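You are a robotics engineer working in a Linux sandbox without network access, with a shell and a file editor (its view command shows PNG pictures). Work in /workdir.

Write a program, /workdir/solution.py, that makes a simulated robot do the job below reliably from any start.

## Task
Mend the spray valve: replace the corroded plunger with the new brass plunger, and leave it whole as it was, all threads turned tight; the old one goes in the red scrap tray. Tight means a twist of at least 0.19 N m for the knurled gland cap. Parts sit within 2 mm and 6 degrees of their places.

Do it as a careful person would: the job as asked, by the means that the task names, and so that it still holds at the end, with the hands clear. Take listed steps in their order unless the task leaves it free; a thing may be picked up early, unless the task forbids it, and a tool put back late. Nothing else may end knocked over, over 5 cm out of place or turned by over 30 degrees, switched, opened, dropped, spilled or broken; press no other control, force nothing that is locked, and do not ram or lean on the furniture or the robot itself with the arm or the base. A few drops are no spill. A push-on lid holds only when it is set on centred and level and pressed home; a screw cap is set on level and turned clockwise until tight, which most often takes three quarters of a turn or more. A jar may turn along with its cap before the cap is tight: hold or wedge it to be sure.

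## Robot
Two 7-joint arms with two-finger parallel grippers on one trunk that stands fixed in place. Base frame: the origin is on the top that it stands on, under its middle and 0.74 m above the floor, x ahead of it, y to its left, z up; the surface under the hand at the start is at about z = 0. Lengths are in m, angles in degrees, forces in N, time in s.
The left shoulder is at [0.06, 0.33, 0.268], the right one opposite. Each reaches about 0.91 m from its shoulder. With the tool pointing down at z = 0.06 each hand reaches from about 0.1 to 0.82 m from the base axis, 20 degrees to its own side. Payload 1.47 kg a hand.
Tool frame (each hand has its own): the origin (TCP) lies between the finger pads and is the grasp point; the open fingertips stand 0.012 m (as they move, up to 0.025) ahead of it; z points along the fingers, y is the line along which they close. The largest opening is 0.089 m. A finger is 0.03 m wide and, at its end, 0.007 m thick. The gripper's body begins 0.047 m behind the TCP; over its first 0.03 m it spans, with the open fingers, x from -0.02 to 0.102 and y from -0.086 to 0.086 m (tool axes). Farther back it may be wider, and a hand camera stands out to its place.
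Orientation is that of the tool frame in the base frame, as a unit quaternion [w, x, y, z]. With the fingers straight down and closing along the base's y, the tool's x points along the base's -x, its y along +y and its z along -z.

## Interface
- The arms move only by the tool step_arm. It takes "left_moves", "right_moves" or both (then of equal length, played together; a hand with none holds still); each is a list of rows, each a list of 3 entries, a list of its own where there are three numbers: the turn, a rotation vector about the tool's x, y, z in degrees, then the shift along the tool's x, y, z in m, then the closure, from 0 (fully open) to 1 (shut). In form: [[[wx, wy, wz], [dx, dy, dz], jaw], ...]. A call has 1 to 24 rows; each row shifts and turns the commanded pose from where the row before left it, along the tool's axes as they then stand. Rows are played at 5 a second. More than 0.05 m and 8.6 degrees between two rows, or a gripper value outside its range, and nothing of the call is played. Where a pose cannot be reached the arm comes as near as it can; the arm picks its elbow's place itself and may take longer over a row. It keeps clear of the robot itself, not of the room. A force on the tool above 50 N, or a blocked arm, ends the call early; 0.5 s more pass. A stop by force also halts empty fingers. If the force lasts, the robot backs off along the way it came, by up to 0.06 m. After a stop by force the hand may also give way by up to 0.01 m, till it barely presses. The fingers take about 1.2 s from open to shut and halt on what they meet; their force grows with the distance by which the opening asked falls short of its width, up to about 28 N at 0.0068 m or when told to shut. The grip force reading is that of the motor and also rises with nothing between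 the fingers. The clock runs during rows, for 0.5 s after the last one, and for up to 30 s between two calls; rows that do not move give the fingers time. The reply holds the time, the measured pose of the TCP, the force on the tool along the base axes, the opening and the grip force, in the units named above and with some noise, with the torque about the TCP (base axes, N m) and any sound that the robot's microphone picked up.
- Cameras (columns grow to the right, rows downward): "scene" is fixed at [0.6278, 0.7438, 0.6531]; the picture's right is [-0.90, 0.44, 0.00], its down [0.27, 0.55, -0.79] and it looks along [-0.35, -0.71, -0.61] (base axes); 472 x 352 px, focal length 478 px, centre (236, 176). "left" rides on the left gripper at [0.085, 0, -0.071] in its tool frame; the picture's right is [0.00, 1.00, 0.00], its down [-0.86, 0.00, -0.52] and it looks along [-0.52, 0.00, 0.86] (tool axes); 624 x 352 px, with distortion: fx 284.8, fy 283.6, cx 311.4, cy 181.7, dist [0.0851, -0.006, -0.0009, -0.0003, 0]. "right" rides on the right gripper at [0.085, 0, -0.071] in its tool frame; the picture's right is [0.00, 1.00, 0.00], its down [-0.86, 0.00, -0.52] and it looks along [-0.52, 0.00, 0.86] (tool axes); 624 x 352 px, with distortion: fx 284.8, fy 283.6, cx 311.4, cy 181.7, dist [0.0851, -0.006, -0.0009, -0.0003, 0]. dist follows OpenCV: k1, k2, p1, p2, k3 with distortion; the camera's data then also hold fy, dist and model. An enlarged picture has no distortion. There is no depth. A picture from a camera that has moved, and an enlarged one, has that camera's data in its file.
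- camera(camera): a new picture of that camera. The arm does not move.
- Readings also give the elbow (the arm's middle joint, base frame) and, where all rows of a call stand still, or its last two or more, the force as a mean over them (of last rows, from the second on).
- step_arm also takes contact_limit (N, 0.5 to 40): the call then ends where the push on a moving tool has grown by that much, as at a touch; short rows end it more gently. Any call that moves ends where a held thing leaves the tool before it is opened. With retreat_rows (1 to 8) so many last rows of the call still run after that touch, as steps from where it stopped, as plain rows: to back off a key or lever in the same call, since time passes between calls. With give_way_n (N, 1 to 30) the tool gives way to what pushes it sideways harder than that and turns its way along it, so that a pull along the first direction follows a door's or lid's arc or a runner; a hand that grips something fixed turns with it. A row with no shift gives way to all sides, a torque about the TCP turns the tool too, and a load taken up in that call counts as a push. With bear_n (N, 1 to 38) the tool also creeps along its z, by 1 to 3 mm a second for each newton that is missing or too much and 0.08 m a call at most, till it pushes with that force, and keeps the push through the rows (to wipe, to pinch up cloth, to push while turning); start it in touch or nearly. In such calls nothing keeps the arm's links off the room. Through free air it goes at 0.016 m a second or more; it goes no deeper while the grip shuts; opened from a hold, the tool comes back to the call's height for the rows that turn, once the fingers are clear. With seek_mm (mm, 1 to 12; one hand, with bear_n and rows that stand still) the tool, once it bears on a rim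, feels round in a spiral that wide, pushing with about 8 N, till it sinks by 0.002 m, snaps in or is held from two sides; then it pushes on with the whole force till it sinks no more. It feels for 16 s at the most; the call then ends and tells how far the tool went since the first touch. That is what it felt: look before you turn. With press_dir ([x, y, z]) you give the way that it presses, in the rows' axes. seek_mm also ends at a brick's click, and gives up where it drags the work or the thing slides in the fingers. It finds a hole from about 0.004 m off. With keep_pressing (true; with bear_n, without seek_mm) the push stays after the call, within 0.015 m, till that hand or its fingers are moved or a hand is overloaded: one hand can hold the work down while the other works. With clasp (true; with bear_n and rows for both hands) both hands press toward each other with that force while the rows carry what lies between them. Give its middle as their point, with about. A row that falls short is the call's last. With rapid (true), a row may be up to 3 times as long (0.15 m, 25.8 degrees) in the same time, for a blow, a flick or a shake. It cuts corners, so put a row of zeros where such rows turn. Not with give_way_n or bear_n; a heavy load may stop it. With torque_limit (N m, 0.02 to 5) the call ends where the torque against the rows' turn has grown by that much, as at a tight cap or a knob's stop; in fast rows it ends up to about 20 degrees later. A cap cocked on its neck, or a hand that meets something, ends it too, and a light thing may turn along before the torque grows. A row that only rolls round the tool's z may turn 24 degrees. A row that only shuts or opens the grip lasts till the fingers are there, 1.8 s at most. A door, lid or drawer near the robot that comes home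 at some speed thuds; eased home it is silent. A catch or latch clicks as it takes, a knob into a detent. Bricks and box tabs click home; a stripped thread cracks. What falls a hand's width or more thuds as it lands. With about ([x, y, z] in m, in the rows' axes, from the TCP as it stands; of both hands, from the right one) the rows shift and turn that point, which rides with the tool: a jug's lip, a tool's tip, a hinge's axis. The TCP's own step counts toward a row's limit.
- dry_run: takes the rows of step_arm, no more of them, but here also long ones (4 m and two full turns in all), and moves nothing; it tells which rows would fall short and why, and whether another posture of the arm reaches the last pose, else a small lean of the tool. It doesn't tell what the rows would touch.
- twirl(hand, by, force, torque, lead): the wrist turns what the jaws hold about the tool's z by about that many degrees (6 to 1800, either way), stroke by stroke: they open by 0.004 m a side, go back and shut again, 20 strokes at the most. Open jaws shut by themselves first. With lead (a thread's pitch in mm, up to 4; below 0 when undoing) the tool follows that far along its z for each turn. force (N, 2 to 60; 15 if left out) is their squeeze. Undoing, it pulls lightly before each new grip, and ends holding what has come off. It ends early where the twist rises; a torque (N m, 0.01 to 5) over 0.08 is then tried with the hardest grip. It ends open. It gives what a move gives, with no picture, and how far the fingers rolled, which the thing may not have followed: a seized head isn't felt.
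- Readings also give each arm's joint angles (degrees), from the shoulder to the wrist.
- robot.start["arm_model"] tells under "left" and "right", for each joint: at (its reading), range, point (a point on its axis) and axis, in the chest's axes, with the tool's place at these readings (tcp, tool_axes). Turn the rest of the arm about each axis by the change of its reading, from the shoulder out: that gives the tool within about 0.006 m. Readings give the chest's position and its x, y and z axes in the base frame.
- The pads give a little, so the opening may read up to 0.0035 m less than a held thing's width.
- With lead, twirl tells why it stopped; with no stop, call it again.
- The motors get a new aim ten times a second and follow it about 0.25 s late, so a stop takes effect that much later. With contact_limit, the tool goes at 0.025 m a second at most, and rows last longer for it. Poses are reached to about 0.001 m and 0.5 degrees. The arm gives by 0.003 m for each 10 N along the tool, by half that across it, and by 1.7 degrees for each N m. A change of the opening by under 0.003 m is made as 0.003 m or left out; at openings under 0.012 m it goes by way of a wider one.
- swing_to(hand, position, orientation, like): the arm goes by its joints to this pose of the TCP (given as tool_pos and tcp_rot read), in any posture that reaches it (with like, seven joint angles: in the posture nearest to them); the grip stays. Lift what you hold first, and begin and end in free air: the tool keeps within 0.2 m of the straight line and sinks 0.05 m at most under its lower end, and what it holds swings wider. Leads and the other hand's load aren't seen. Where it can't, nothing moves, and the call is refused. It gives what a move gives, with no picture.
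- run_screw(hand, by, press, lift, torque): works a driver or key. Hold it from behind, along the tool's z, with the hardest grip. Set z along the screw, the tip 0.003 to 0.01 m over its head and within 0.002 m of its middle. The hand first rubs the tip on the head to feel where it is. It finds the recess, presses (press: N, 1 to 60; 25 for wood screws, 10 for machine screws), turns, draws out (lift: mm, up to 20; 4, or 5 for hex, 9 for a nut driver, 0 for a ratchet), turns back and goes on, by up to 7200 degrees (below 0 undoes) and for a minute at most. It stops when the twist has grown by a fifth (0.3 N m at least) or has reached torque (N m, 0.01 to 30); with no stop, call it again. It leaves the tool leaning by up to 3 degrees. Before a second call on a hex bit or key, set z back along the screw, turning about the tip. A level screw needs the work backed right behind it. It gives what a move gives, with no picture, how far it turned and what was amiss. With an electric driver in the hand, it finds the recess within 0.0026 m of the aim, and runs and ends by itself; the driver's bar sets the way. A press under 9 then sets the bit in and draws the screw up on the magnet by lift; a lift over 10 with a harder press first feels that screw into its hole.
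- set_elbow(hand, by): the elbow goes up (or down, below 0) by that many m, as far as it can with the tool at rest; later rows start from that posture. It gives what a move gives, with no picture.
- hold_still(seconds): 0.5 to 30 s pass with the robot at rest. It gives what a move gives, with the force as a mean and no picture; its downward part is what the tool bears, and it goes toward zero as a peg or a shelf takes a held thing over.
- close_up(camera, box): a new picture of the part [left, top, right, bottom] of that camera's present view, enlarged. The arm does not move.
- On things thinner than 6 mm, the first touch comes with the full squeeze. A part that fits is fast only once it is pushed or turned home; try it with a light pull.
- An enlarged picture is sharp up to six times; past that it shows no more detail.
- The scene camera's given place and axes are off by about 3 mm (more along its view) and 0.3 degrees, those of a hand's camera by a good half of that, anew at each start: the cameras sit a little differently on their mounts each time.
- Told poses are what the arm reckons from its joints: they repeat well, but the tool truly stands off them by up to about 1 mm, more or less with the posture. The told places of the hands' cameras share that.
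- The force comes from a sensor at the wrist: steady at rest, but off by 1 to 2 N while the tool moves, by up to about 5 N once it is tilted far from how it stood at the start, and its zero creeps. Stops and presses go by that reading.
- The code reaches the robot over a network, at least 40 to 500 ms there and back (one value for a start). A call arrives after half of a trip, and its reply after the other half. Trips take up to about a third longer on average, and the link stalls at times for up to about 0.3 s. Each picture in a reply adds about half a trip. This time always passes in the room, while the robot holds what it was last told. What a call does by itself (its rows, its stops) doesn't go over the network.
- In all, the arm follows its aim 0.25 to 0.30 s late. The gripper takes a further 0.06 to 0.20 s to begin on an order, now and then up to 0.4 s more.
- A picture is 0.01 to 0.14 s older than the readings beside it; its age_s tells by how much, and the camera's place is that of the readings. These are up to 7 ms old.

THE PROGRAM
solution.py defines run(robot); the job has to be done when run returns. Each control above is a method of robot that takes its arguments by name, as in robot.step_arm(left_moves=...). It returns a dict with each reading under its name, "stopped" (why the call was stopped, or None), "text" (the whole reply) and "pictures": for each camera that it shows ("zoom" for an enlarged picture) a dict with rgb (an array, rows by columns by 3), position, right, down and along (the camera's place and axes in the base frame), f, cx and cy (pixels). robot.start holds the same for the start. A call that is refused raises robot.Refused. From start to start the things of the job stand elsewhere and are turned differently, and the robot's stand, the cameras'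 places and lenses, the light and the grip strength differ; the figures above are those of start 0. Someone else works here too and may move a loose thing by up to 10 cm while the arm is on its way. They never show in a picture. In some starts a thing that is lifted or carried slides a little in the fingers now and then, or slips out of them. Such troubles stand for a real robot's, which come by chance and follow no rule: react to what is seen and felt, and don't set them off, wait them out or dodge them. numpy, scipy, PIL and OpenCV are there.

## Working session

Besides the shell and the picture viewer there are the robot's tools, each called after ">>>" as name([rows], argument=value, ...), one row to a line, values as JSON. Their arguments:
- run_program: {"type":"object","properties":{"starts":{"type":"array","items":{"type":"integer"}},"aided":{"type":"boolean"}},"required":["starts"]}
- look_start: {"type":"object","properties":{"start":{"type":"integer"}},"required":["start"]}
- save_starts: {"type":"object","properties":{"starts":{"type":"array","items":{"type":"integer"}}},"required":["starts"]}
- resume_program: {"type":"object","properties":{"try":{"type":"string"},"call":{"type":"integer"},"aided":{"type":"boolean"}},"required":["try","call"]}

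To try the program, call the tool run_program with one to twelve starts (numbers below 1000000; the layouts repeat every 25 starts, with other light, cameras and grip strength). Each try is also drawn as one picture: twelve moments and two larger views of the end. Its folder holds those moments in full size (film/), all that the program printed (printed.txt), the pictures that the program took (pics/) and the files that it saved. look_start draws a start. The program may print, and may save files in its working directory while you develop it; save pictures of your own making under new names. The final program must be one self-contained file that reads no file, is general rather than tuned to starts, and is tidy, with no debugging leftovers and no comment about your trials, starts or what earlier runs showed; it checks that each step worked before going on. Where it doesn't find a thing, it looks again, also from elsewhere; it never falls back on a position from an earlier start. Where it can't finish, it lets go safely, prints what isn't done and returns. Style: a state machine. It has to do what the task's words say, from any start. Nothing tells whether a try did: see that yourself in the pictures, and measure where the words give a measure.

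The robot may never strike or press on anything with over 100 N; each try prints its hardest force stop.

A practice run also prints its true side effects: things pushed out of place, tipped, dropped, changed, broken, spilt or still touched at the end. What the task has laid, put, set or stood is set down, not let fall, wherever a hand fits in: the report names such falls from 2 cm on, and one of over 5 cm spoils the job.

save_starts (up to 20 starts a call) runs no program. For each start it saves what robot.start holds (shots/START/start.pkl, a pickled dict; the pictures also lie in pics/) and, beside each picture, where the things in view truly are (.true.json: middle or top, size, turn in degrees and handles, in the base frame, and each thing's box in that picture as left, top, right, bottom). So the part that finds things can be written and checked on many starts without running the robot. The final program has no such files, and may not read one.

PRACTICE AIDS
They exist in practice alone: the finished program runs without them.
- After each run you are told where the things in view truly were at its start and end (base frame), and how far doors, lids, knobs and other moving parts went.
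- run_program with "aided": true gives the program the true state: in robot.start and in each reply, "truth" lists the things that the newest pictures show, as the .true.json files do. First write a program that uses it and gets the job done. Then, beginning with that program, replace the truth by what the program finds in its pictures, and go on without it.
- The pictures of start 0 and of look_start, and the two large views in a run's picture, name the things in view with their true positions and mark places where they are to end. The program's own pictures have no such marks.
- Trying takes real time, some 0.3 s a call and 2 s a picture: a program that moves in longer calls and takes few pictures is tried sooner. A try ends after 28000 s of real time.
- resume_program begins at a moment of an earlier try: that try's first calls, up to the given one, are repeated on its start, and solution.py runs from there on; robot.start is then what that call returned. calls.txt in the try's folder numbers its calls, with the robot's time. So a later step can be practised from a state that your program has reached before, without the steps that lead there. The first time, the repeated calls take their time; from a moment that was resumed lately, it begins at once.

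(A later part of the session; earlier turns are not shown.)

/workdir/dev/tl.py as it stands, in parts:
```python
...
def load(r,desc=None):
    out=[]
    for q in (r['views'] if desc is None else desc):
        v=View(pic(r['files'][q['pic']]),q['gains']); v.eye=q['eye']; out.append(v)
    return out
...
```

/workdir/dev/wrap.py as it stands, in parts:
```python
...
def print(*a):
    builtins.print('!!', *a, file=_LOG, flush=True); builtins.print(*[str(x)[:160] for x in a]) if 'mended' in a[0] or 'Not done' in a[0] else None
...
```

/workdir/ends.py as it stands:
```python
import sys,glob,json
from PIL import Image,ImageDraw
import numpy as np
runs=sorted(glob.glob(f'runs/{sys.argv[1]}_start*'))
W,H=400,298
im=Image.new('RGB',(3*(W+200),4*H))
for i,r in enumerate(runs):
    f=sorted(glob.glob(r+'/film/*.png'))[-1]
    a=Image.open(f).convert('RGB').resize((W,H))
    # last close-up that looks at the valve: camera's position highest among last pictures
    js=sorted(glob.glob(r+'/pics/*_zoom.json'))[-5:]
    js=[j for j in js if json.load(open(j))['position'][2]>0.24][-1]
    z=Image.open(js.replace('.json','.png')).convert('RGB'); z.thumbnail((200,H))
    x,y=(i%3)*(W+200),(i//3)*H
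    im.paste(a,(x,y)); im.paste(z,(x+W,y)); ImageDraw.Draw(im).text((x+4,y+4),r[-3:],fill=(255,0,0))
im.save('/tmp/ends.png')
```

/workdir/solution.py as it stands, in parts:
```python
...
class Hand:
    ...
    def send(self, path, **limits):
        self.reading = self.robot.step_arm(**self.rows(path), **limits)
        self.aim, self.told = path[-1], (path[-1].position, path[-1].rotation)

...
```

View /tmp/ends.png

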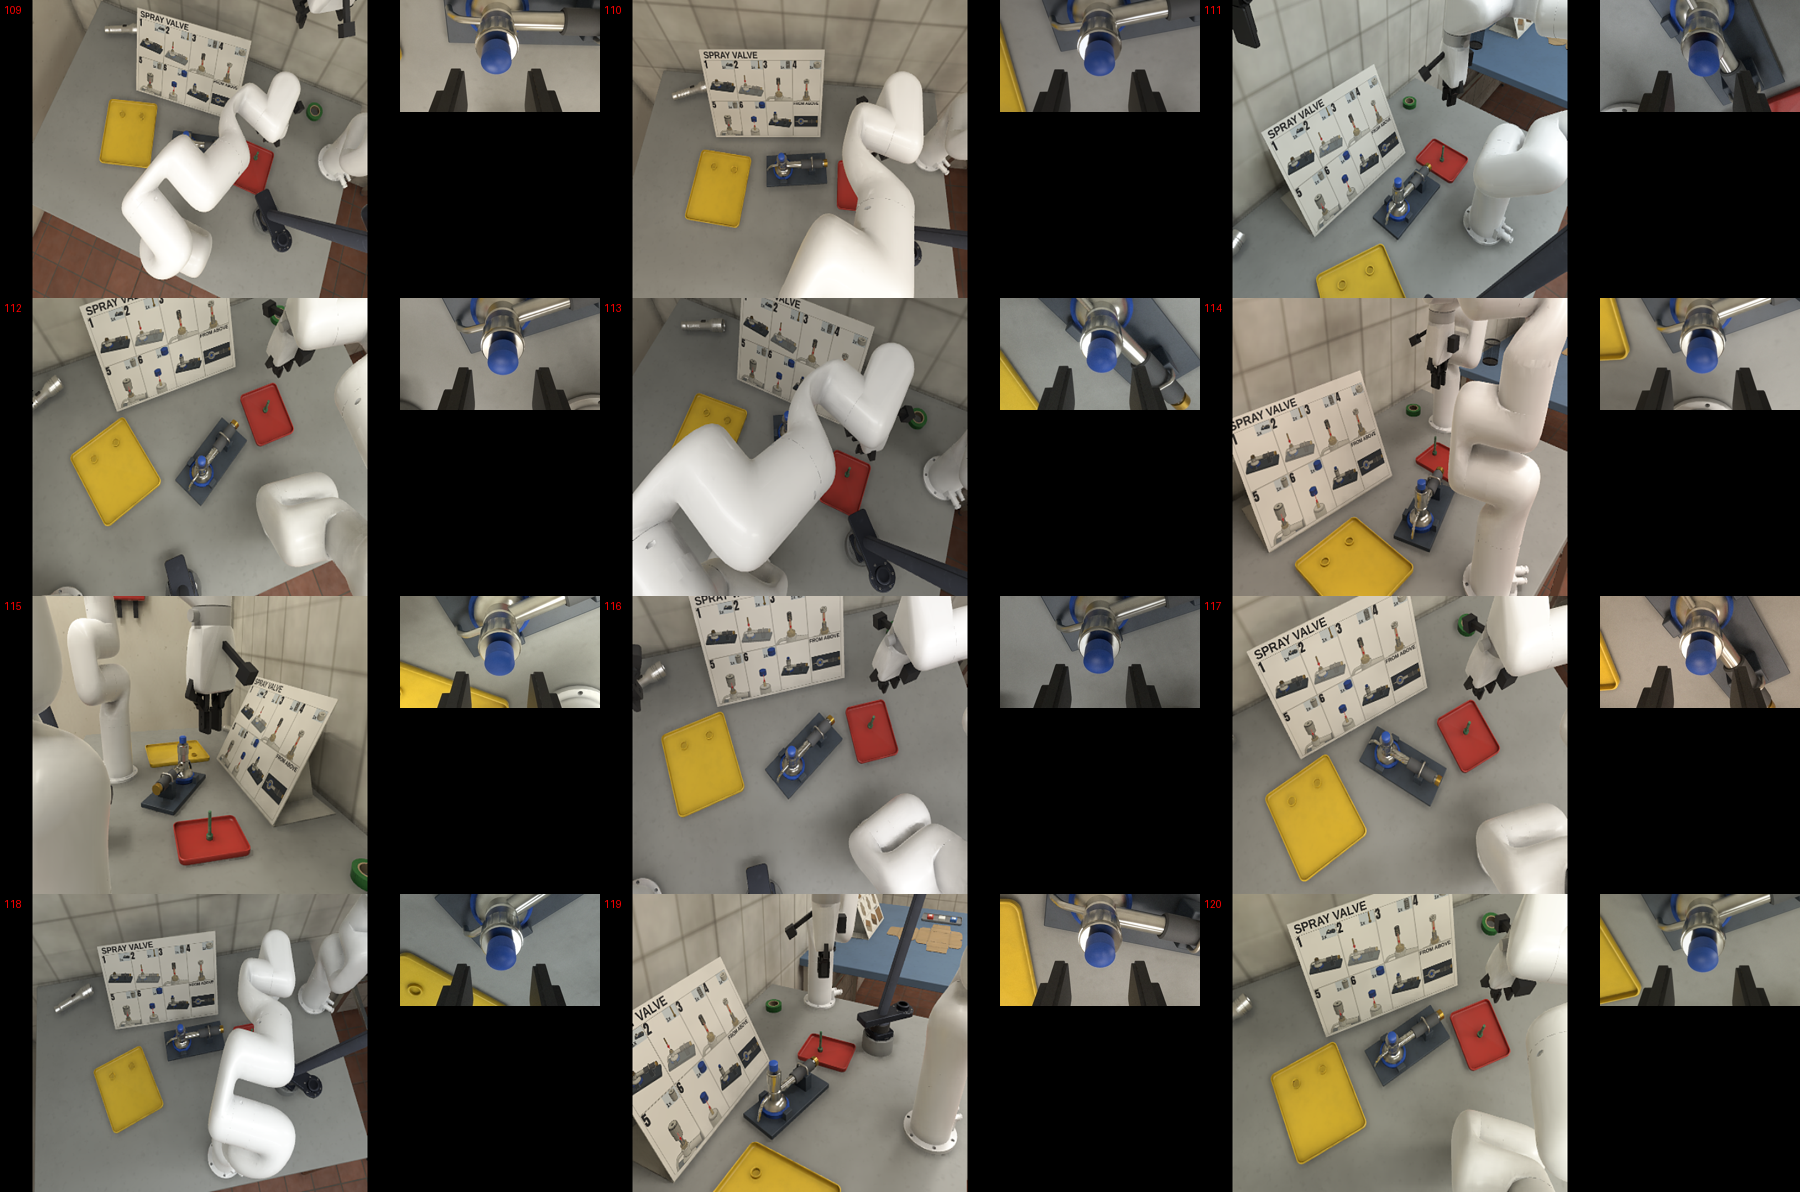

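>>> run_program(starts=[121,122,123,124,125,126,127,128,129,130,131,132], aided=false)

```text
start 121: the program ran to its end; ended at 479 s after 335 calls; force stops 0; side effects: none; picture: runs/031_start121/film.png
truly, at the start (base frame, m): clamped spray head middle [0.191, 0.116, 0.041], turned -92.0 degrees; new brass plunger middle [0.311, 0.342, 0.035], turned -94.0 degrees; blue push cap middle [0.193, 0.166, 0.129], turned -92.0 degrees; knurled gland cap middle [0.193, 0.166, 0.094], turned -92.0 degrees; valve scrap top [0.24, -0.1, 0.004], turned -90.0 degrees; spray valve leaflet middle [0.496, 0.076, 0.133], turned -89.0 degrees; torch middle [0.53, 0.59, 0.022], turned -70.0 degrees; yellow parts tray middle [0.249, 0.387, 0.007], turned -94.0 degrees; red scrap tray middle [0.24, -0.1, 0.007], turned -90.0 degrees
truly, at the end (base frame, m): clamped spray head middle [0.191, 0.116, 0.041], turned -92.0 degrees; blue push cap middle [0.193, 0.166, 0.129], turned -73.0 degrees; knurled gland cap middle [0.193, 0.166, 0.094], turned 126.0 degrees; corroded plunger middle [0.229, -0.099, 0.035], turned -94.0 degrees; valve scrap top [0.24, -0.1, 0.004], turned -90.0 degrees; red scrap tray middle [0.24, -0.1, 0.007], turned -90.0 degrees; spray valve leaflet middle [0.496, 0.076, 0.133], turned -89.0 degrees; insulating tape middle [0.52, -0.27, 0.01], turned -90.0 degrees
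inspect: the arm fell short of its aim
The valve is mended and the corroded plunger is in the scrap tray.

start 122: the program ran to its end; ended at 521 s after 294 calls; force stops 0; side effects: none; picture: runs/031_start122/film.png
truly, at the start (base frame, m): clamped spray head middle [0.377, -0.184, 0.041], turned -63.0 degrees; new brass plunger middle [0.425, 0.072, 0.035], turned -98.0 degrees; blue push cap middle [0.354, -0.14, 0.129], turned -63.0 degrees; knurled gland cap middle [0.354, -0.14, 0.094], turned -63.0 degrees; valve scrap top [0.34, -0.4, 0.004], turned -90.0 degrees; red scrap tray middle [0.34, -0.4, 0.007], turned -90.0 degrees; yellow parts tray middle [0.366, 0.121, 0.007], turned -98.0 degrees; insulating tape middle [0.62, -0.57, 0.01], turned -90.0 degrees
truly, at the end (base frame, m): clamped spray head middle [0.377, -0.184, 0.041], turned -62.0 degrees; new brass plunger middle [0.354, -0.14, 0.101], turned -99.0 degrees; blue push cap middle [0.354, -0.14, 0.129], turned -65.0 degrees; knurled gland cap middle [0.354, -0.14, 0.094], turned 16.0 degrees; corroded plunger middle [0.341, -0.4, 0.035], turned -109.0 degrees; valve scrap top [0.341, -0.4, 0.004], turned -90.0 degrees; red scrap tray middle [0.341, -0.4, 0.007], turned -90.0 degrees; spray valve leaflet middle [0.609, -0.15, 0.133], turned -90.0 degrees; insulating tape middle [0.62, -0.57, 0.01], turned -90.0 degrees
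The valve is mended and the corroded plunger is in the scrap tray.

start 123: the program ran to its end; ended at 451 s after 295 calls; force stops 0; side effects: none; picture: runs/031_start123/film.png
truly, at the start (base frame, m): clamped spray head middle [0.334, 0.122, 0.041], turned -139.0 degrees; new brass plunger middle [0.504, 0.29, 0.035], turned -144.0 degrees; blue push cap middle [0.371, 0.155, 0.129], turned -139.0 degrees; knurled gland cap middle [0.371, 0.155, 0.094], turned -139.0 degrees; valve scrap top [0.17, -0.028, 0.004], turned -135.0 degrees; spray valve leaflet middle [0.53, 0.006, 0.133], turned -145.0 degrees; red scrap tray middle [0.17, -0.028, 0.007], turned -135.0 degrees; yellow parts tray middle [0.498, 0.366, 0.007], turned -144.0 degrees
truly, at the end (base frame, m): clamped spray head middle [0.334, 0.122, 0.041], turned -139.0 degrees; knurled gland cap middle [0.371, 0.155, 0.094], turned 1.0 degrees; corroded plunger middle [0.195, -0.053, 0.035], turned -146.0 degrees; valve scrap top [0.17, -0.028, 0.004], turned -135.0 degrees; red scrap tray middle [0.17, -0.028, 0.007], turned -135.0 degrees; spray valve leaflet middle [0.53, 0.006, 0.133], turned -145.0 degrees; insulating tape middle [0.248, -0.346, 0.01], turned -135.0 degrees
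The valve is mended and the corroded plunger is in the scrap tray.

start 124: the program ran to its end; ended at 440 s after 294 calls; force stops 0; side effects: none; picture: runs/031_start124/film.png
truly, at the start (base frame, m): clamped spray head middle [0.251, -0.135, 0.041], turned -70.0 degrees; new brass plunger middle [0.435, 0.118, 0.035], turned -79.0 degrees; blue push cap middle [0.233, -0.088, 0.129], turned -70.0 degrees; knurled gland cap middle [0.233, -0.088, 0.094], turned -70.0 degrees; valve scrap top [0.34, -0.35, 0.004], turned -90.0 degrees; spray valve leaflet middle [0.609, -0.1, 0.133], turned -90.0 degrees; red scrap tray middle [0.34, -0.35, 0.007], turned -90.0 degrees; insulating tape middle [0.62, -0.52, 0.01], turned -90.0 degrees; yellow parts tray middle [0.364, 0.145, 0.007], turned -79.0 degrees
truly, at the end (base frame, m): clamped spray head middle [0.251, -0.135, 0.041], turned -70.0 degrees; new brass plunger middle [0.233, -0.088, 0.101], turned -79.0 degrees; blue push cap middle [0.233, -0.088, 0.129], turned -45.0 degrees; knurled gland cap middle [0.233, -0.088, 0.094], turned 113.0 degrees; corroded plunger middle [0.328, -0.35, 0.035], turned -67.0 degrees; valve scrap top [0.34, -0.35, 0.004], turned -90.0 degrees; red scrap tray middle [0.34, -0.35, 0.007], turned -90.0 degrees; spray valve leaflet middle [0.609, -0.1, 0.133], turned -90.0 degrees; insulating tape middle [0.62, -0.52, 0.01], turned -90.0 degrees
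The valve is mended and the corroded plunger is in the scrap tray.

start 125: the program ran to its end; ended at 543 s after 357 calls; force stops 0; side effects: none; picture: runs/031_start125/film.png
truly, at the start (base frame, m): clamped spray head middle [0.351, 0.125, 0.041], turned -143.0 degrees; new brass plunger middle [0.554, 0.271, 0.035], turned -125.0 degrees; blue push cap middle [0.391, 0.155, 0.129], turned -143.0 degrees; knurled gland cap middle [0.391, 0.155, 0.094], turned -143.0 degrees; valve scrap top [0.17, -0.028, 0.004], turned -135.0 degrees; spray valve leaflet middle [0.572, 0.012, 0.133], turned -136.0 degrees; yellow parts tray middle [0.524, 0.341, 0.007], turned -125.0 degrees
truly, at the end (base frame, m): clamped spray head middle [0.351, 0.125, 0.041], turned -143.0 degrees; new brass plunger middle [0.391, 0.155, 0.101], turned -126.0 degrees; blue push cap middle [0.391, 0.155, 0.129], turned -143.0 degrees; knurled gland cap middle [0.391, 0.155, 0.094], turned 1.0 degrees; corroded plunger middle [0.187, -0.062, 0.035], turned -167.0 degrees; valve scrap top [0.17, -0.028, 0.004], turned -135.0 degrees; red scrap tray middle [0.17, -0.028, 0.007], turned -135.0 degrees; insulating tape middle [0.247, -0.346, 0.01], turned -135.0 degrees; spray valve leaflet middle [0.572, 0.012, 0.133], turned -136.0 degrees
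pick_up: the fingers missed the blue push cap
pick_up: the blue push cap is not where it was
The valve is mended and the corroded plunger is in the scrap tray.

start 126: the program ran to its end; ended at 451 s after 307 calls; force stops 0; side effects: none; picture: runs/031_start126/film.png
truly, at the start (base frame, m): clamped spray head middle [0.349, 0.112, 0.041], turned -149.0 degrees; new brass plunger middle [0.534, 0.298, 0.035], turned -123.0 degrees; blue push cap middle [0.392, 0.138, 0.129], turned -149.0 degrees; knurled gland cap middle [0.392, 0.138, 0.094], turned -149.0 degrees; valve scrap top [0.17, -0.028, 0.004], turned -135.0 degrees; spray valve leaflet middle [0.534, -0.007, 0.133], turned -136.0 degrees; yellow parts tray middle [0.501, 0.367, 0.007], turned -123.0 degrees; red scrap tray middle [0.17, -0.028, 0.007], turned -135.0 degrees
truly, at the end (base frame, m): clamped spray head middle [0.349, 0.112, 0.041], turned -149.0 degrees; blue push cap middle [0.392, 0.137, 0.129], turned -108.0 degrees; knurled gland cap middle [0.392, 0.137, 0.094], turned 11.0 degrees; corroded plunger middle [0.195, -0.053, 0.035], turned 172.0 degrees; valve scrap top [0.17, -0.028, 0.004], turned -135.0 degrees; red scrap tray middle [0.17, -0.028, 0.007], turned -135.0 degrees; spray valve leaflet middle [0.534, -0.007, 0.133], turned -136.0 degrees; insulating tape middle [0.248, -0.346, 0.01], turned -135.0 degrees
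The valve is mended and the corroded plunger is in the scrap tray.

start 127: the program ran to its end; ended at 416 s after 292 calls; force stops 0; side effects: none; picture: runs/031_start127/film.png
truly, at the start (base frame, m): clamped spray head middle [0.278, 0.154, 0.041], turned -170.0 degrees; new brass plunger middle [0.479, 0.282, 0.035], turned -167.0 degrees; blue push cap middle [0.327, 0.162, 0.129], turned -170.0 degrees; knurled gland cap middle [0.327, 0.162, 0.094], turned -170.0 degrees; valve scrap top [0.17, -0.028, 0.004], turned -135.0 degrees; spray valve leaflet middle [0.548, -0.012, 0.133], turned -134.0 degrees; yellow parts tray middle [0.503, 0.355, 0.007], turned -167.0 degrees; red scrap tray middle [0.17, -0.028, 0.007], turned -135.0 degrees
truly, at the end (base frame, m): clamped spray head middle [0.278, 0.154, 0.041], turned -170.0 degrees; blue push cap middle [0.327, 0.162, 0.129], turned -132.0 degrees; knurled gland cap middle [0.327, 0.162, 0.094], turned 29.0 degrees; corroded plunger middle [0.195, -0.053, 0.035], turned 151.0 degrees; valve scrap top [0.17, -0.028, 0.004], turned -135.0 degrees; red scrap tray middle [0.17, -0.028, 0.007], turned -135.0 degrees; insulating tape middle [0.248, -0.346, 0.01], turned -135.0 degrees; spray valve leaflet middle [0.548, -0.012, 0.133], turned -134.0 degrees
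The valve is mended and the corroded plunger is in the scrap tray.

start 128: the program ran to its end; ended at 437 s after 290 calls; force stops 0; side effects: none; picture: runs/031_start128/film.png
truly, at the start (base frame, m): clamped spray head middle [0.329, 0.121, 0.041], turned -175.0 degrees; new brass plunger middle [0.476, 0.306, 0.035], turned -140.0 degrees; blue push cap middle [0.379, 0.125, 0.129], turned -175.0 degrees; knurled gland cap middle [0.379, 0.125, 0.094], turned -175.0 degrees; valve scrap top [0.17, -0.028, 0.004], turned -135.0 degrees; spray valve leaflet middle [0.592, 0.032, 0.133], turned -135.0 degrees; yellow parts tray middle [0.465, 0.381, 0.007], turned -140.0 degrees
truly, at the end (base frame, m): clamped spray head middle [0.329, 0.121, 0.041], turned -175.0 degrees; blue push cap middle [0.379, 0.125, 0.129], turned -175.0 degrees; knurled gland cap middle [0.379, 0.125, 0.094], turned -7.0 degrees; corroded plunger middle [0.186, -0.044, 0.035], turned 110.0 degrees; valve scrap top [0.17, -0.028, 0.004], turned -135.0 degrees; red scrap tray middle [0.17, -0.028, 0.007], turned -135.0 degrees; insulating tape middle [0.248, -0.346, 0.01], turned -135.0 degrees; spray valve leaflet middle [0.592, 0.032, 0.133], turned -135.0 degrees
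The valve is mended and the corroded plunger is in the scrap tray.

start 129: the program ran to its end; ended at 426 s after 291 calls; force stops 0; side effects: none; picture: runs/031_start129/film.png
truly, at the start (base frame, m): clamped spray head middle [0.404, -0.135, 0.041], turned -99.0 degrees; new brass plunger middle [0.416, 0.086, 0.035], turned -101.0 degrees; blue push cap middle [0.412, -0.085, 0.129], turned -99.0 degrees; knurled gland cap middle [0.412, -0.085, 0.094], turned -99.0 degrees; valve scrap top [0.34, -0.35, 0.004], turned -90.0 degrees; red scrap tray middle [0.34, -0.35, 0.007], turned -90.0 degrees; yellow parts tray middle [0.36, 0.138, 0.007], turned -101.0 degrees; spray valve leaflet middle [0.605, -0.079, 0.133], turned -90.0 degrees
truly, at the end (base frame, m): clamped spray head middle [0.404, -0.135, 0.041], turned -100.0 degrees; new brass plunger middle [0.412, -0.086, 0.101], turned -101.0 degrees; blue push cap middle [0.412, -0.085, 0.129], turned -99.0 degrees; knurled gland cap middle [0.412, -0.085, 0.094], turned 15.0 degrees; corroded plunger middle [0.351, -0.349, 0.035], turned -110.0 degrees; valve scrap top [0.34, -0.35, 0.004], turned -90.0 degrees; red scrap tray middle [0.34, -0.35, 0.007], turned -90.0 degrees; insulating tape middle [0.62, -0.52, 0.01], turned -90.0 degrees; spray valve leaflet middle [0.605, -0.079, 0.133], turned -90.0 degrees
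The valve is mended and the corroded plunger is in the scrap tray.

start 130: the program ran to its end; ended at 575 s after 336 calls; force stops 0; side effects: none; picture: runs/031_start130/film.png
truly, at the start (base frame, m): clamped spray head middle [0.348, 0.105, 0.041], turned -106.0 degrees; new brass plunger middle [0.515, 0.231, 0.035], turned -133.0 degrees; blue push cap middle [0.362, 0.153, 0.129], turned -106.0 degrees; knurled gland cap middle [0.362, 0.153, 0.094], turned -106.0 degrees; valve scrap top [0.17, -0.028, 0.004], turned -135.0 degrees; spray valve leaflet middle [0.55, -0.009, 0.133], turned -136.0 degrees; yellow parts tray middle [0.495, 0.305, 0.007], turned -133.0 degrees
truly, at the end (base frame, m): clamped spray head middle [0.348, 0.105, 0.041], turned -106.0 degrees; new brass plunger middle [0.361, 0.153, 0.101], turned -132.0 degrees; return spring middle [0.361, 0.154, 0.091], turned 122.0 degrees; gland bush middle [0.361, 0.154, 0.107], turned -103.0 degrees; blue push cap middle [0.361, 0.153, 0.129], turned -35.0 degrees; knurled gland cap middle [0.362, 0.154, 0.094], turned -155.0 degrees; corroded plunger middle [0.188, -0.045, 0.035], turned -92.0 degrees; valve scrap top [0.17, -0.028, 0.004], turned -135.0 degrees; red scrap tray middle [0.17, -0.028, 0.007], turned -135.0 degrees; insulating tape middle [0.248, -0.346, 0.01], turned -135.0 degrees; spray valve leaflet middle [0.55, -0.009, 0.133], turned -136.0 degrees
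put_on: stopped in row 2 (left hand): the held thing left the tool; the commanded pose is now the measured one
The valve is mended and the corroded plunger is in the scrap tray.

start 131: the program ran to its end; ended at 444 s after 296 calls; force stops 0; side effects: none; picture: runs/031_start131/film.png
truly, at the start (base frame, m): clamped spray head middle [0.332, 0.115, 0.041], turned -124.0 degrees; new brass plunger middle [0.52, 0.307, 0.035], turned -115.0 degrees; blue push cap middle [0.361, 0.157, 0.129], turned -124.0 degrees; knurled gland cap middle [0.361, 0.157, 0.094], turned -124.0 degrees; valve scrap top [0.17, -0.028, 0.004], turned -135.0 degrees; spray valve leaflet middle [0.53, -0.004, 0.133], turned -138.0 degrees; yellow parts tray middle [0.477, 0.37, 0.007], turned -115.0 degrees; red scrap tray middle [0.17, -0.028, 0.007], turned -135.0 degrees
truly, at the end (base frame, m): clamped spray head middle [0.332, 0.116, 0.041], turned -124.0 degrees; blue push cap middle [0.361, 0.157, 0.129], turned -128.0 degrees; knurled gland cap middle [0.36, 0.157, 0.094], turned 57.0 degrees; corroded plunger middle [0.187, -0.044, 0.035], turned -119.0 degrees; valve scrap top [0.17, -0.028, 0.004], turned -135.0 degrees; red scrap tray middle [0.17, -0.028, 0.007], turned -135.0 degrees; spray valve leaflet middle [0.53, -0.004, 0.133], turned -138.0 degrees; insulating tape middle [0.248, -0.346, 0.01], turned -135.0 degrees
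The valve is mended and the corroded plunger is in the scrap tray.

start 132: the program ran to its end; ended at 574 s after 310 calls; force stops 0; side effects: none; picture: runs/031_start132/film.png
truly, at the start (base frame, m): clamped spray head middle [0.414, -0.17, 0.041], turned -93.0 degrees; new brass plunger middle [0.44, 0.089, 0.035], turned -84.0 degrees; blue push cap middle [0.416, -0.12, 0.129], turned -93.0 degrees; knurled gland cap middle [0.416, -0.12, 0.094], turned -93.0 degrees; valve scrap top [0.34, -0.4, 0.004], turned -90.0 degrees; spray valve leaflet middle [0.609, -0.15, 0.133], turned -90.0 degrees; yellow parts tray middle [0.371, 0.121, 0.007], turned -84.0 degrees; red scrap tray middle [0.34, -0.4, 0.007], turned -90.0 degrees; torch middle [0.63, 0.29, 0.022], turned -70.0 degrees
truly, at the end (base frame, m): clamped spray head middle [0.414, -0.17, 0.041], turned -93.0 degrees; new brass plunger middle [0.417, -0.12, 0.101], turned -86.0 degrees; blue push cap middle [0.417, -0.119, 0.129], turned -81.0 degrees; knurled gland cap middle [0.416, -0.12, 0.094], turned 175.0 degrees; corroded plunger middle [0.327, -0.397, 0.035], turned -88.0 degrees; valve scrap top [0.34, -0.4, 0.004], turned -90.0 degrees; red scrap tray middle [0.34, -0.4, 0.007], turned -90.0 degrees; spray valve leaflet middle [0.609, -0.15, 0.133], turned -90.0 degrees; insulating tape middle [0.62, -0.57, 0.01], turned -90.0 degrees
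inspect: the arm fell short of its aim
The valve is mended and the corroded plunger is in the scrap tray.
```

```bash
cd /workdir && cp solution.py /tmp/final_v1.py && python3 ends.py 031; for s in 121 132; do tail -16 runs/031_start$s/calls.txt | tr '\n' ';'; echo; done; tail -130 runs/031_start130/calls.txt | tr '\n' ';' | sed 's/step_arm/S/g'; ls runs/031_start130/pics/*.png | tail -32 | xargs -n1 basename | tr '\n' ' '
```

```text
320 462.1 s set_elbow;321 463.0 s swing_to;322 465.2 s step_arm;323 465.3 s close_up;324 466.2 s step_arm;325 467.1 s set_elbow;326 468.1 s swing_to;327 470.3 s step_arm;328 470.4 s close_up;329 471.6 s dry_run;330 472.4 s step_arm;331 473.3 s set_elbow;332 474.3 s swing_to;333 476.9 s step_arm;334 477.0 s close_up;335 478.6 s step_arm;
295 549.0 s step_arm;296 549.5 s close_up;297 551.4 s dry_run;298 552.6 s step_arm;299 556.5 s step_arm;300 556.9 s close_up;301 559.0 s step_arm;302 559.5 s dry_run;303 560.8 s step_arm;304 562.2 s step_arm;305 564.1 s swing_to;306 565.0 s dry_run;307 566.2 s step_arm;308 571.2 s step_arm;309 571.6 s close_up;310 573.8 s step_arm;
207 347.8 s S;208 349.6 s S;209 351.1 s S;210 352.4 s S;211 352.8 s close_up;212 354.9 s dry_run;213 356.1 s S;214 359.7 s S;215 360.0 s close_up;216 361.6 s dry_run;217 363.1 s S;218 364.7 s S;219 366.9 s S;220 368.1 s S;221 368.4 s close_up;222 370.1 s S;223 373.6 s S;224 374.0 s close_up;225 375.0 s close_up;226 376.4 s S;227 379.4 s S;228 381.6 s S;229 383.2 s S;230 384.5 s S;231 384.9 s close_up;232 386.2 s dry_run;233 387.4 s S;234 390.8 s S;235 391.2 s close_up;236 392.0 s dry_run;237 393.4 s S;238 395.6 s S;239 397.9 s S;240 399.1 s S;241 399.4 s close_up;242 401.2 s S;243 402.9 s S;244 403.3 s dry_run;245 404.4 s S;246 405.5 s swing_to;247 406.7 s S;248 409.4 s S;249 409.8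 s close_up;250 411.8 s S;251 416.9 s S;252 417.3 s camera;253 418.6 s S;254 421.1 s S;255 421.5 s camera;256 422.8 s S;257 425.3 s S;258 425.7 s camera;259 427.0 s S;260 430.0 s S;261 430.4 s camera;262 434.1 s dry_run;263 434.4 s dry_run;264 434.8 s dry_run;265 436.0 s S;266 438.3 s S;267 438.6 s close_up;268 440.0 s S;269 442.5 s S;270 442.9 s close_up;271 444.2 s S;272 446.7 s S;273 447.1 s close_up;274 449.2 s dry_run;275 451.1 s S;276 451.5 s close_up;277 452.4 s dry_run;278 453.8 s S;279 456.0 s S;280 458.3 s S;281 459.4 s S;282 459.9 s close_up;283 461.5 s S;284 467.3 s S;285 470.0 s S;286 470.4 s close_up;287 471.6 s close_up;288 473.0 s S;289 477.2 s S;290 478.7 s S;291 482.2 s S;292 486.0 s S;293 488.2 s S;294 491.7 s S;295 495.3 s S;296 497.3 s S;297 501.4 s S;298 504.9 s S;299 507.2 s S;300 510.4 s S;301 514.0 s S;302 516.2 s S;303 520.5 s S;304 524.3 s S;305 526.4 s S;306 530.1 s S;307 531.3 s S;308 532.8 s S;309 534.1 s S;310 534.5 s close_up;311 535.7 s dry_run;312 536.8 s S;313 538.0 s swing_to;314 541.5 s S;315 541.8 s close_up;316 542.9 s dry_run;317 544.5 s S;318 546.4 s S;319 548.7 s S;320 549.9 s S;321 550.3 s close_up;322 551.9 s S;323 555.1 s S;324 555.5 s close_up;325 557.0 s close_up;326 558.4 s S;327 560.3 s S;328 563.0 s S;329 564.3 s S;330 565.5 s S;331 565.9 s close_up;332 567.7 s dry_run;333 568.8 s S;334 572.4 s S;335 572.7 s close_up;336 574.8 s S;226_zoom.png 230_zoom.png 237_zoom.png 240_zoom.png 241_zoom.png 248_zoom.png 252_zoom.png 259_zoom.png 262_zoom.png 263_zoom.png 269_zoom.png 274_zoom.png 280_zoom.png 289_zoom.png 292_left.png 295_left.png 298_left.png 301_left.png 308_zoom.png 311_zoom.png 314_zoom.png 317_zoom.png 324_zoom.png 328_zoom.png 329_zoom.png 354_zoom.png 360_zoom.png 366_zoom.png 369_zoom.png 370_zoom.png 376_zoom.png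 381_zoom.png 
```

View /tmp/ends.png

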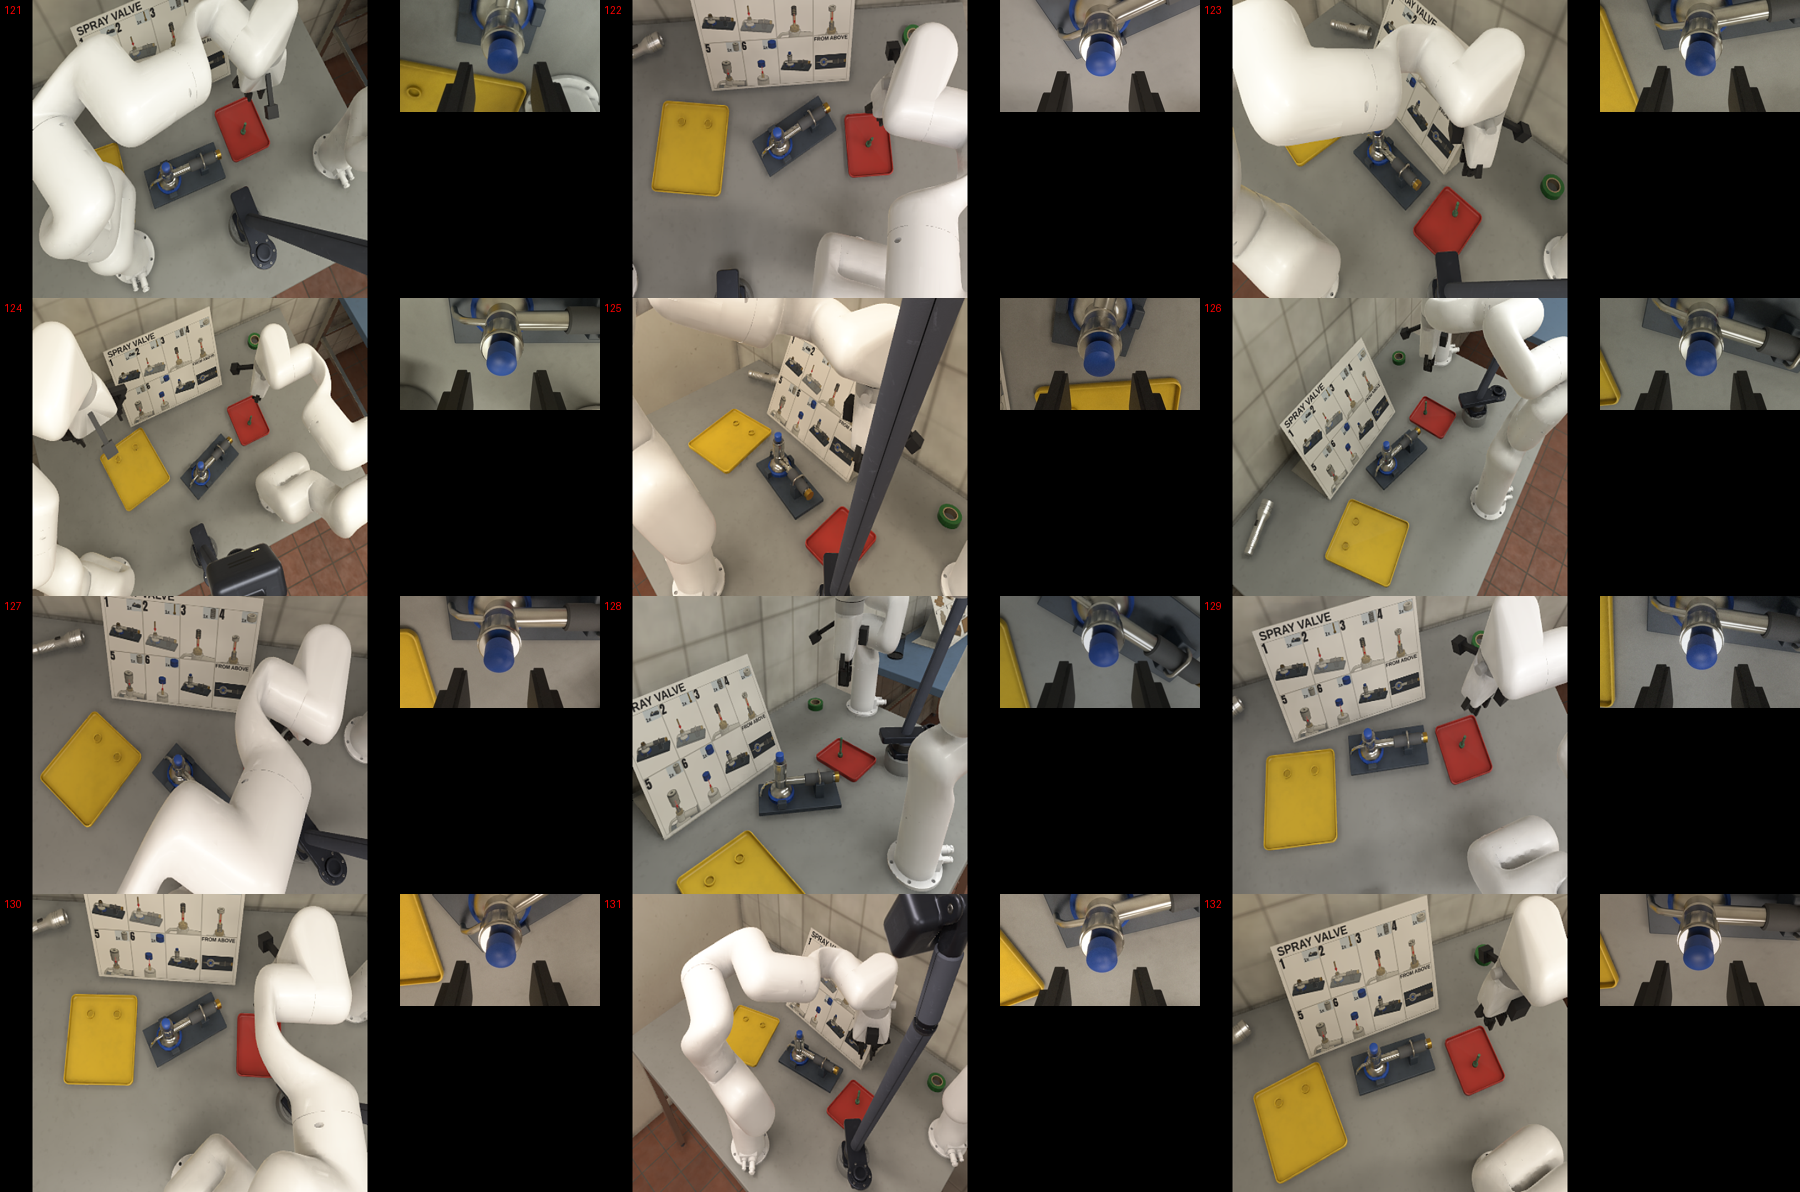

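```bash
cd /workdir && cat > solution.py <<'E'
def run(robot):
    print(robot.start["text"][:1400])
    r = robot.hold_still(seconds=1.0)
    print({k: v for k, v in r.items() if k.endswith(("tool_pos", "force", "joint angles"))})
E
python3 - <<'E'
from PIL import Image,ImageDraw
import glob
names=['274_zoom','280_zoom','289_zoom','301_left','308_zoom','311_zoom','317_zoom','324_zoom']
im=Image.new('RGB',(1600,460))
for i,n in enumerate(names):
    a=Image.open(f'/workdir/runs/031_start130/pics/{n}.png').convert('RGB'); a.thumbnail((400,230)); im.paste(a,((i%4)*400,(i//4)*230)); ImageDraw.Draw(im).text(((i%4)*400+3,(i//4)*230+3),n,fill=(255,0,0))
im.save('/tmp/m.png')
E
```

```text
(no output)
```

>>> resume_program(try="030_start116", call=294, aided=false)

```text
start 116: the program ran to its end; ended at 430 s after 1 calls; force stops 0; side effects: none; picture: runs/032_start116/film.png
truly, at the start (base frame, m): clamped spray head middle [0.321, -0.181, 0.041], turned -59.0 degrees; new brass plunger middle [0.436, 0.096, 0.035], turned -81.0 degrees; blue push cap middle [0.295, -0.139, 0.129], turned -59.0 degrees; knurled gland cap middle [0.295, -0.139, 0.094], turned -59.0 degrees; valve scrap top [0.34, -0.4, 0.004], turned -90.0 degrees; spray valve leaflet middle [0.609, -0.15, 0.133], turned -90.0 degrees; yellow parts tray middle [0.366, 0.125, 0.007], turned -81.0 degrees; red scrap tray middle [0.34, -0.4, 0.007], turned -90.0 degrees
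truly, at the end (base frame, m): clamped spray head middle [0.321, -0.181, 0.041], turned -59.0 degrees; new brass plunger middle [0.295, -0.138, 0.101], turned -87.0 degrees; blue push cap middle [0.295, -0.138, 0.129], turned -64.0 degrees; knurled gland cap middle [0.295, -0.139, 0.094], turned 123.0 degrees; corroded plunger middle [0.354, -0.401, 0.035], turned -70.0 degrees; valve scrap top [0.34, -0.4, 0.004], turned -90.0 degrees; red scrap tray middle [0.34, -0.4, 0.007], turned -90.0 degrees; spray valve leaflet middle [0.609, -0.15, 0.133], turned -90.0 degrees; insulating tape middle [0.62, -0.57, 0.01], turned -90.0 degrees
clock: 428.3
left_tool_pos: [0.2288, 0.1191, 0.6095]
left_tcp_rot: [0.0, -0.007, 1.0, 0.001]
left_force: [0.0, 0.2, -0.3]
left_torque: [-0.04, 0.02, 0.04]
left_opening: 0.0887
left_gripper_force: 0.1
left_joint angles: [48.3, -10.6, 2.2, 57.4, 0.4, 133.3, -128.5]
left_elbow: [0.057, 0.3302, 0.5659]
right_tool_pos: [0.3535, -0.4004, 0.2441]
right_tcp_rot: [0.0, 0.996, 0.086, 0.002]
right_force: [0.1, 0.4, 0.2]
right_torque: [-0.08, 0.02, 0.01]
right_opening: 0.0217
right_gripper_force: 0.0
right_joint angles: [-9.2, -34.6, -3.6, 145.2, -2.1, 69.2, -21.4]
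right_elbow: [-0.0621, -0.314, 0.539]
right joints allow a turn about the tool's z of: [270.0, -230.0]
chest position: [-0.0001, 0.0, 0.268]
chest axes: [[1.0, 0.0, 0.0], [0.0, 1.0, 0.0], [0.0, 0.0, 1.0]]
{'left_tool_pos': [0.2288, 0.1191, 0.6095], 'left_force': [0.0, 0.2, -0.4], 'left_mean force': [0.11, 0.17, -0.47], 'left_gripper_force': 0.1, 'left_joint angles': [48.3, -10.6, 2.2, 57.5, 0.4, 133.2, -128.5], 'right_tool_pos': [0.3537, -0.4006, 0.2441], 'right_force': [0.0, 0.0, -0.2], 'right_mean force': [-0.07, -0.07, -0.04], 'right_gripper_force': 0.0, 'right_joint angles': [-9.2, -34.4, -3.7, 145.0, -2.1, 69.3, -21.4]}
```

View /tmp/m.png

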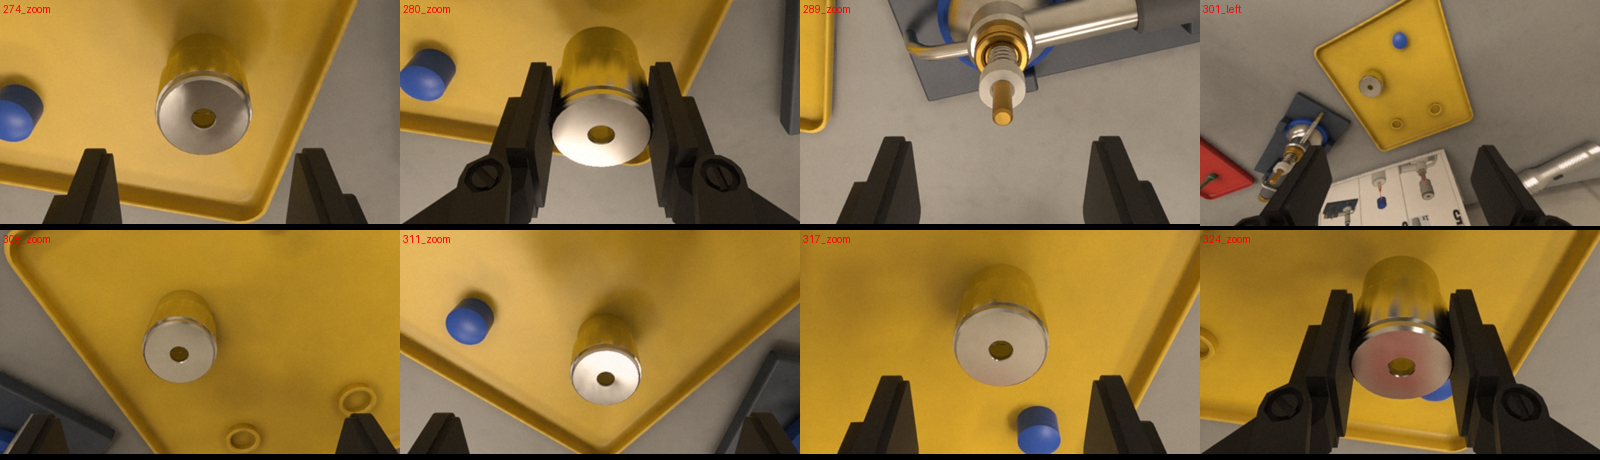

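```bash
cd /workdir && cp /tmp/final_v1.py solution.py; python3 - <<'E'
import json,glob
for r in ['030_start116','030_start117','031_start121','031_start132','031_start129']:
    js=sorted(glob.glob(f'runs/{r}/pics/*.json'))[-7:]
    print(r,[(j.split('/')[-1][:3],round(json.load(open(j))['position'][2]-0.071,4)) for j in js])
E
grep -l "inspect: the arm fell" runs/02*/log.txt; for f in runs/029_start10[0-8]; do tail -4 $f/log.txt | grep step_ | cut -c1-170; done
```

```text
030_start116 [('312', 0.1041), ('319', 0.0514), ('322', 0.1774), ('323', 0.1773), ('329', 0.1793), ('333', 0.099), ('343', 0.1049)]
030_start117 [('313', 0.1849), ('318', 0.1043), ('326', 0.0506), ('329', 0.1761), ('330', 0.1761), ('336', 0.1801), ('341', 0.1)]
031_start121 [('346', 0.3389), ('350', 0.3395), ('353', 0.2399), ('359', 0.1156), ('364', 0.1146), ('370', 0.1143), ('376', 0.1038)]
031_start132 [('324', 0.1041), ('330', 0.0507), ('333', 0.1773), ('334', 0.1773), ('340', 0.1788), ('345', 0.0989), ('354', 0.1044)]
031_start129 [('304', 0.185), ('310', 0.1048), ('316', 0.0506), ('319', 0.1771), ('320', 0.177), ('326', 0.1848), ('331', 0.1042)]
357 step_ l 4  t476.7/949 [0.1875, -0.0428, 0.2496] F [-0.3, 0.7, -0.3] T 0.0 op 0.0207 0.0 J [167, 50, -116, 126, 44, 84, 14]  
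456 step_ l 4  t586.6/1061 [0.1956, -0.0511, 0.249] F [0.6, 0.6, 0.0] T -0.02 op 0.0211 0.2 J [38, -16, 30, 127, 8, 66, -27]  
562 step_ l 4  t859.4/1443 [0.1861, -0.0438, 0.2489] F [0.1, -0.2, -0.5] T -0.01 op 0.0216 0.1 J [44, -17, 25, 129, 8, 66, -35]  
390 step_ l 4  t610.1/1129 [0.1874, -0.0439, 0.2498] F [-0.2, 0.8, 0.5] T 0.01 op 0.022 0.1 J [23, -22, 43, 129, 16, 68, 38]  
318 step_ r 4  t486.8/893 [0.3279, -0.3499, 0.249] F [-0.1, 0.4, -0.7] T 0.0 op 0.0215 0.0 J [1, -42, -4, 149, -3, 73, -1]  
320 step_ l 4  t452.1/860 [0.1865, -0.0472, 0.2498] F [0.6, -0.1, -0.3] T 0.0 op 0.0218 0.0 J [32, -18, 36, 128, 12, 67, 42]  
329 step_ l 4  t487.8/915 [0.1865, -0.0468, 0.2497] F [0.4, 1.0, 0.3] T -0.01 op 0.0211 0.1 J [38, -18, 30, 129, 10, 66, -36]  
381 step_ r 4  t502.2/950 [0.3507, -0.3992, 0.2495] F [-0.1, -0.1, -0.6] T -0.01 op 0.0221 0.0 J [-10, -35, -3, 145, -2, 70, -122]  
321 step_ l 4  t480.7/894 [0.1876, -0.0432, 0.2495] F [0.7, 0.5, 0.7] T 0.0 op 0.022 0.0 J [32, -19, 36, 129, 12, 67, 41]  
```

```bash
cd /workdir && grep -h "contact_limit': 5}" runs/02[5-9]*/log.txt | grep -c STOP; grep -h "contact_limit': 5}" runs/02[5-9]*/log.txt | wc -l; f=$(grep -l "contact_limit': 5}.*STOP" runs/02[5-9]*/log.txt | head -1); echo $f; grep -v '^      T' $f | grep -B2 -A8 "contact_limit': 5}.*STOP" | cut -c1-190 | head -14; echo; grep -v '^      T' runs/029_start104/log.txt | grep -B1 -A6 "contact_limit': 12}" | cut -c1-260
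```

```text
66
126
runs/025_start54/log.txt
76 step_ r 1  t116.8/250 [0.4116, -0.0846, 0.1222] F [-0.2, 0.3, 0.2] T 0.01 op 0.0352 16.6 J [29, 1, 6, 135, 0, 44, 128]  
77 step_ r 11  t119.6/257 [0.4117, -0.0841, 0.1234] F [-0.8, 0.4, 0.7] T 0.0 op 0.0348 15.4 J [24, 1, 11, 135, 0, 44, -128]  
78 step_ r 3 {'contact_limit': 5} t120.8/260 [0.4117, -0.0841, 0.1234] F [-0.1, 0.5, 0.1] T 0.03 op 0.0348 15.5 J [24, 1, 11, 135, 0, 44, -128] STOP stopped in row 3 (right hand): the force 
79 step_ r 1  t121.6/262 [0.4117, -0.0841, 0.1234] F [-0.2, 0.1, 0.2] T 0.03 op 0.0348 15.5 J [24, 1, 11, 135, 0, 44, -128]  
80 step_ r 12  t124.8/266 [0.4119, -0.0845, 0.1229] F [-0.3, 0.3, 0.4] T 0.0 op 0.0444 0.0 J [25, 1, 9, 135, 0, 44, 128]  
81 step_ r 1  t125.9/268 [0.4117, -0.0845, 0.123] F [-0.7, 0.1, 0.6] T 0.0 op 0.0361 21.7 J [25, 1, 9, 135, 0, 44, 128]  
82 step_ r 11  t128.7/275 [0.4117, -0.0846, 0.1242] F [-0.3, 0.5, 0.2] T -0.01 op 0.0361 21.9 J [22, 1, 13, 135, 0, 44, -128]  
83 step_ r 3 {'contact_limit': 5} t129.9/278 [0.4119, -0.0847, 0.1287] F [-0.2, 0.1, -1.4] T -0.01 op 0.0361 21.6 J [22, 0, 13, 134, 0, 45, -128]  
== lift_off knurled gland cap 4
84 step_ r 1 {'contact_limit': 25} t130.8/280 [0.4119, -0.0847, 0.1374] F [-0.3, 0.1, -1.7] T -0.01 op 0.0361 22.1 J [22, -1, 13, 134, 0, 47, -128]  
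85 step_ r 2  t131.7/282 [0.412, -0.0848, 0.1961] F [-0.3, 0.0, -1.7] T -0.01 op 0.0361 21.6 J [22, -6, 13, 129, 2, 57, -129]  

309 step_ r 5 {'contact_limit': 4} t473.9/868 [0.4112, -0.0861, 0.1503] F [0.5, 0.2, -0.1] T 0.0 op 0.0215 26.8 J [17, -2, 17, 133, 1, 49, 34]  
310 step_ r 7 {'contact_limit': 12} t476.4/875 [0.4119, -0.0859, 0.1471] F [0.3, -0.1, 0.0] T -0.01 op 0.0215 27.4 J [17, -2, 17, 133, 1, 48, 34] STOP stopped in row 7 (right hand): the force on the tool changed by as much as was asked; the commanded pose now 
  # seated blue push cap [0.4127 0.1769 0.    ]
== let_go blue push cap 5
311 step_ r 1  t477.8/878 [0.4109, -0.0856, 0.147] F [0.1, 0.2, -0.5] T 0.0 op 0.0357 0.0 J [18, -2, 17, 133, 1, 48, 34]  
312 step_ r 1  t478.7/879 [0.4108, -0.0858, 0.1853] F [0.0, 0.5, -0.1] T 0.0 op 0.0357 0.0 J [17, -5, 17, 130, 2, 55, 34]  
313 close_up right
  # valve 5 0.0 [ 0.  -0.4  0. ] 0.498
```

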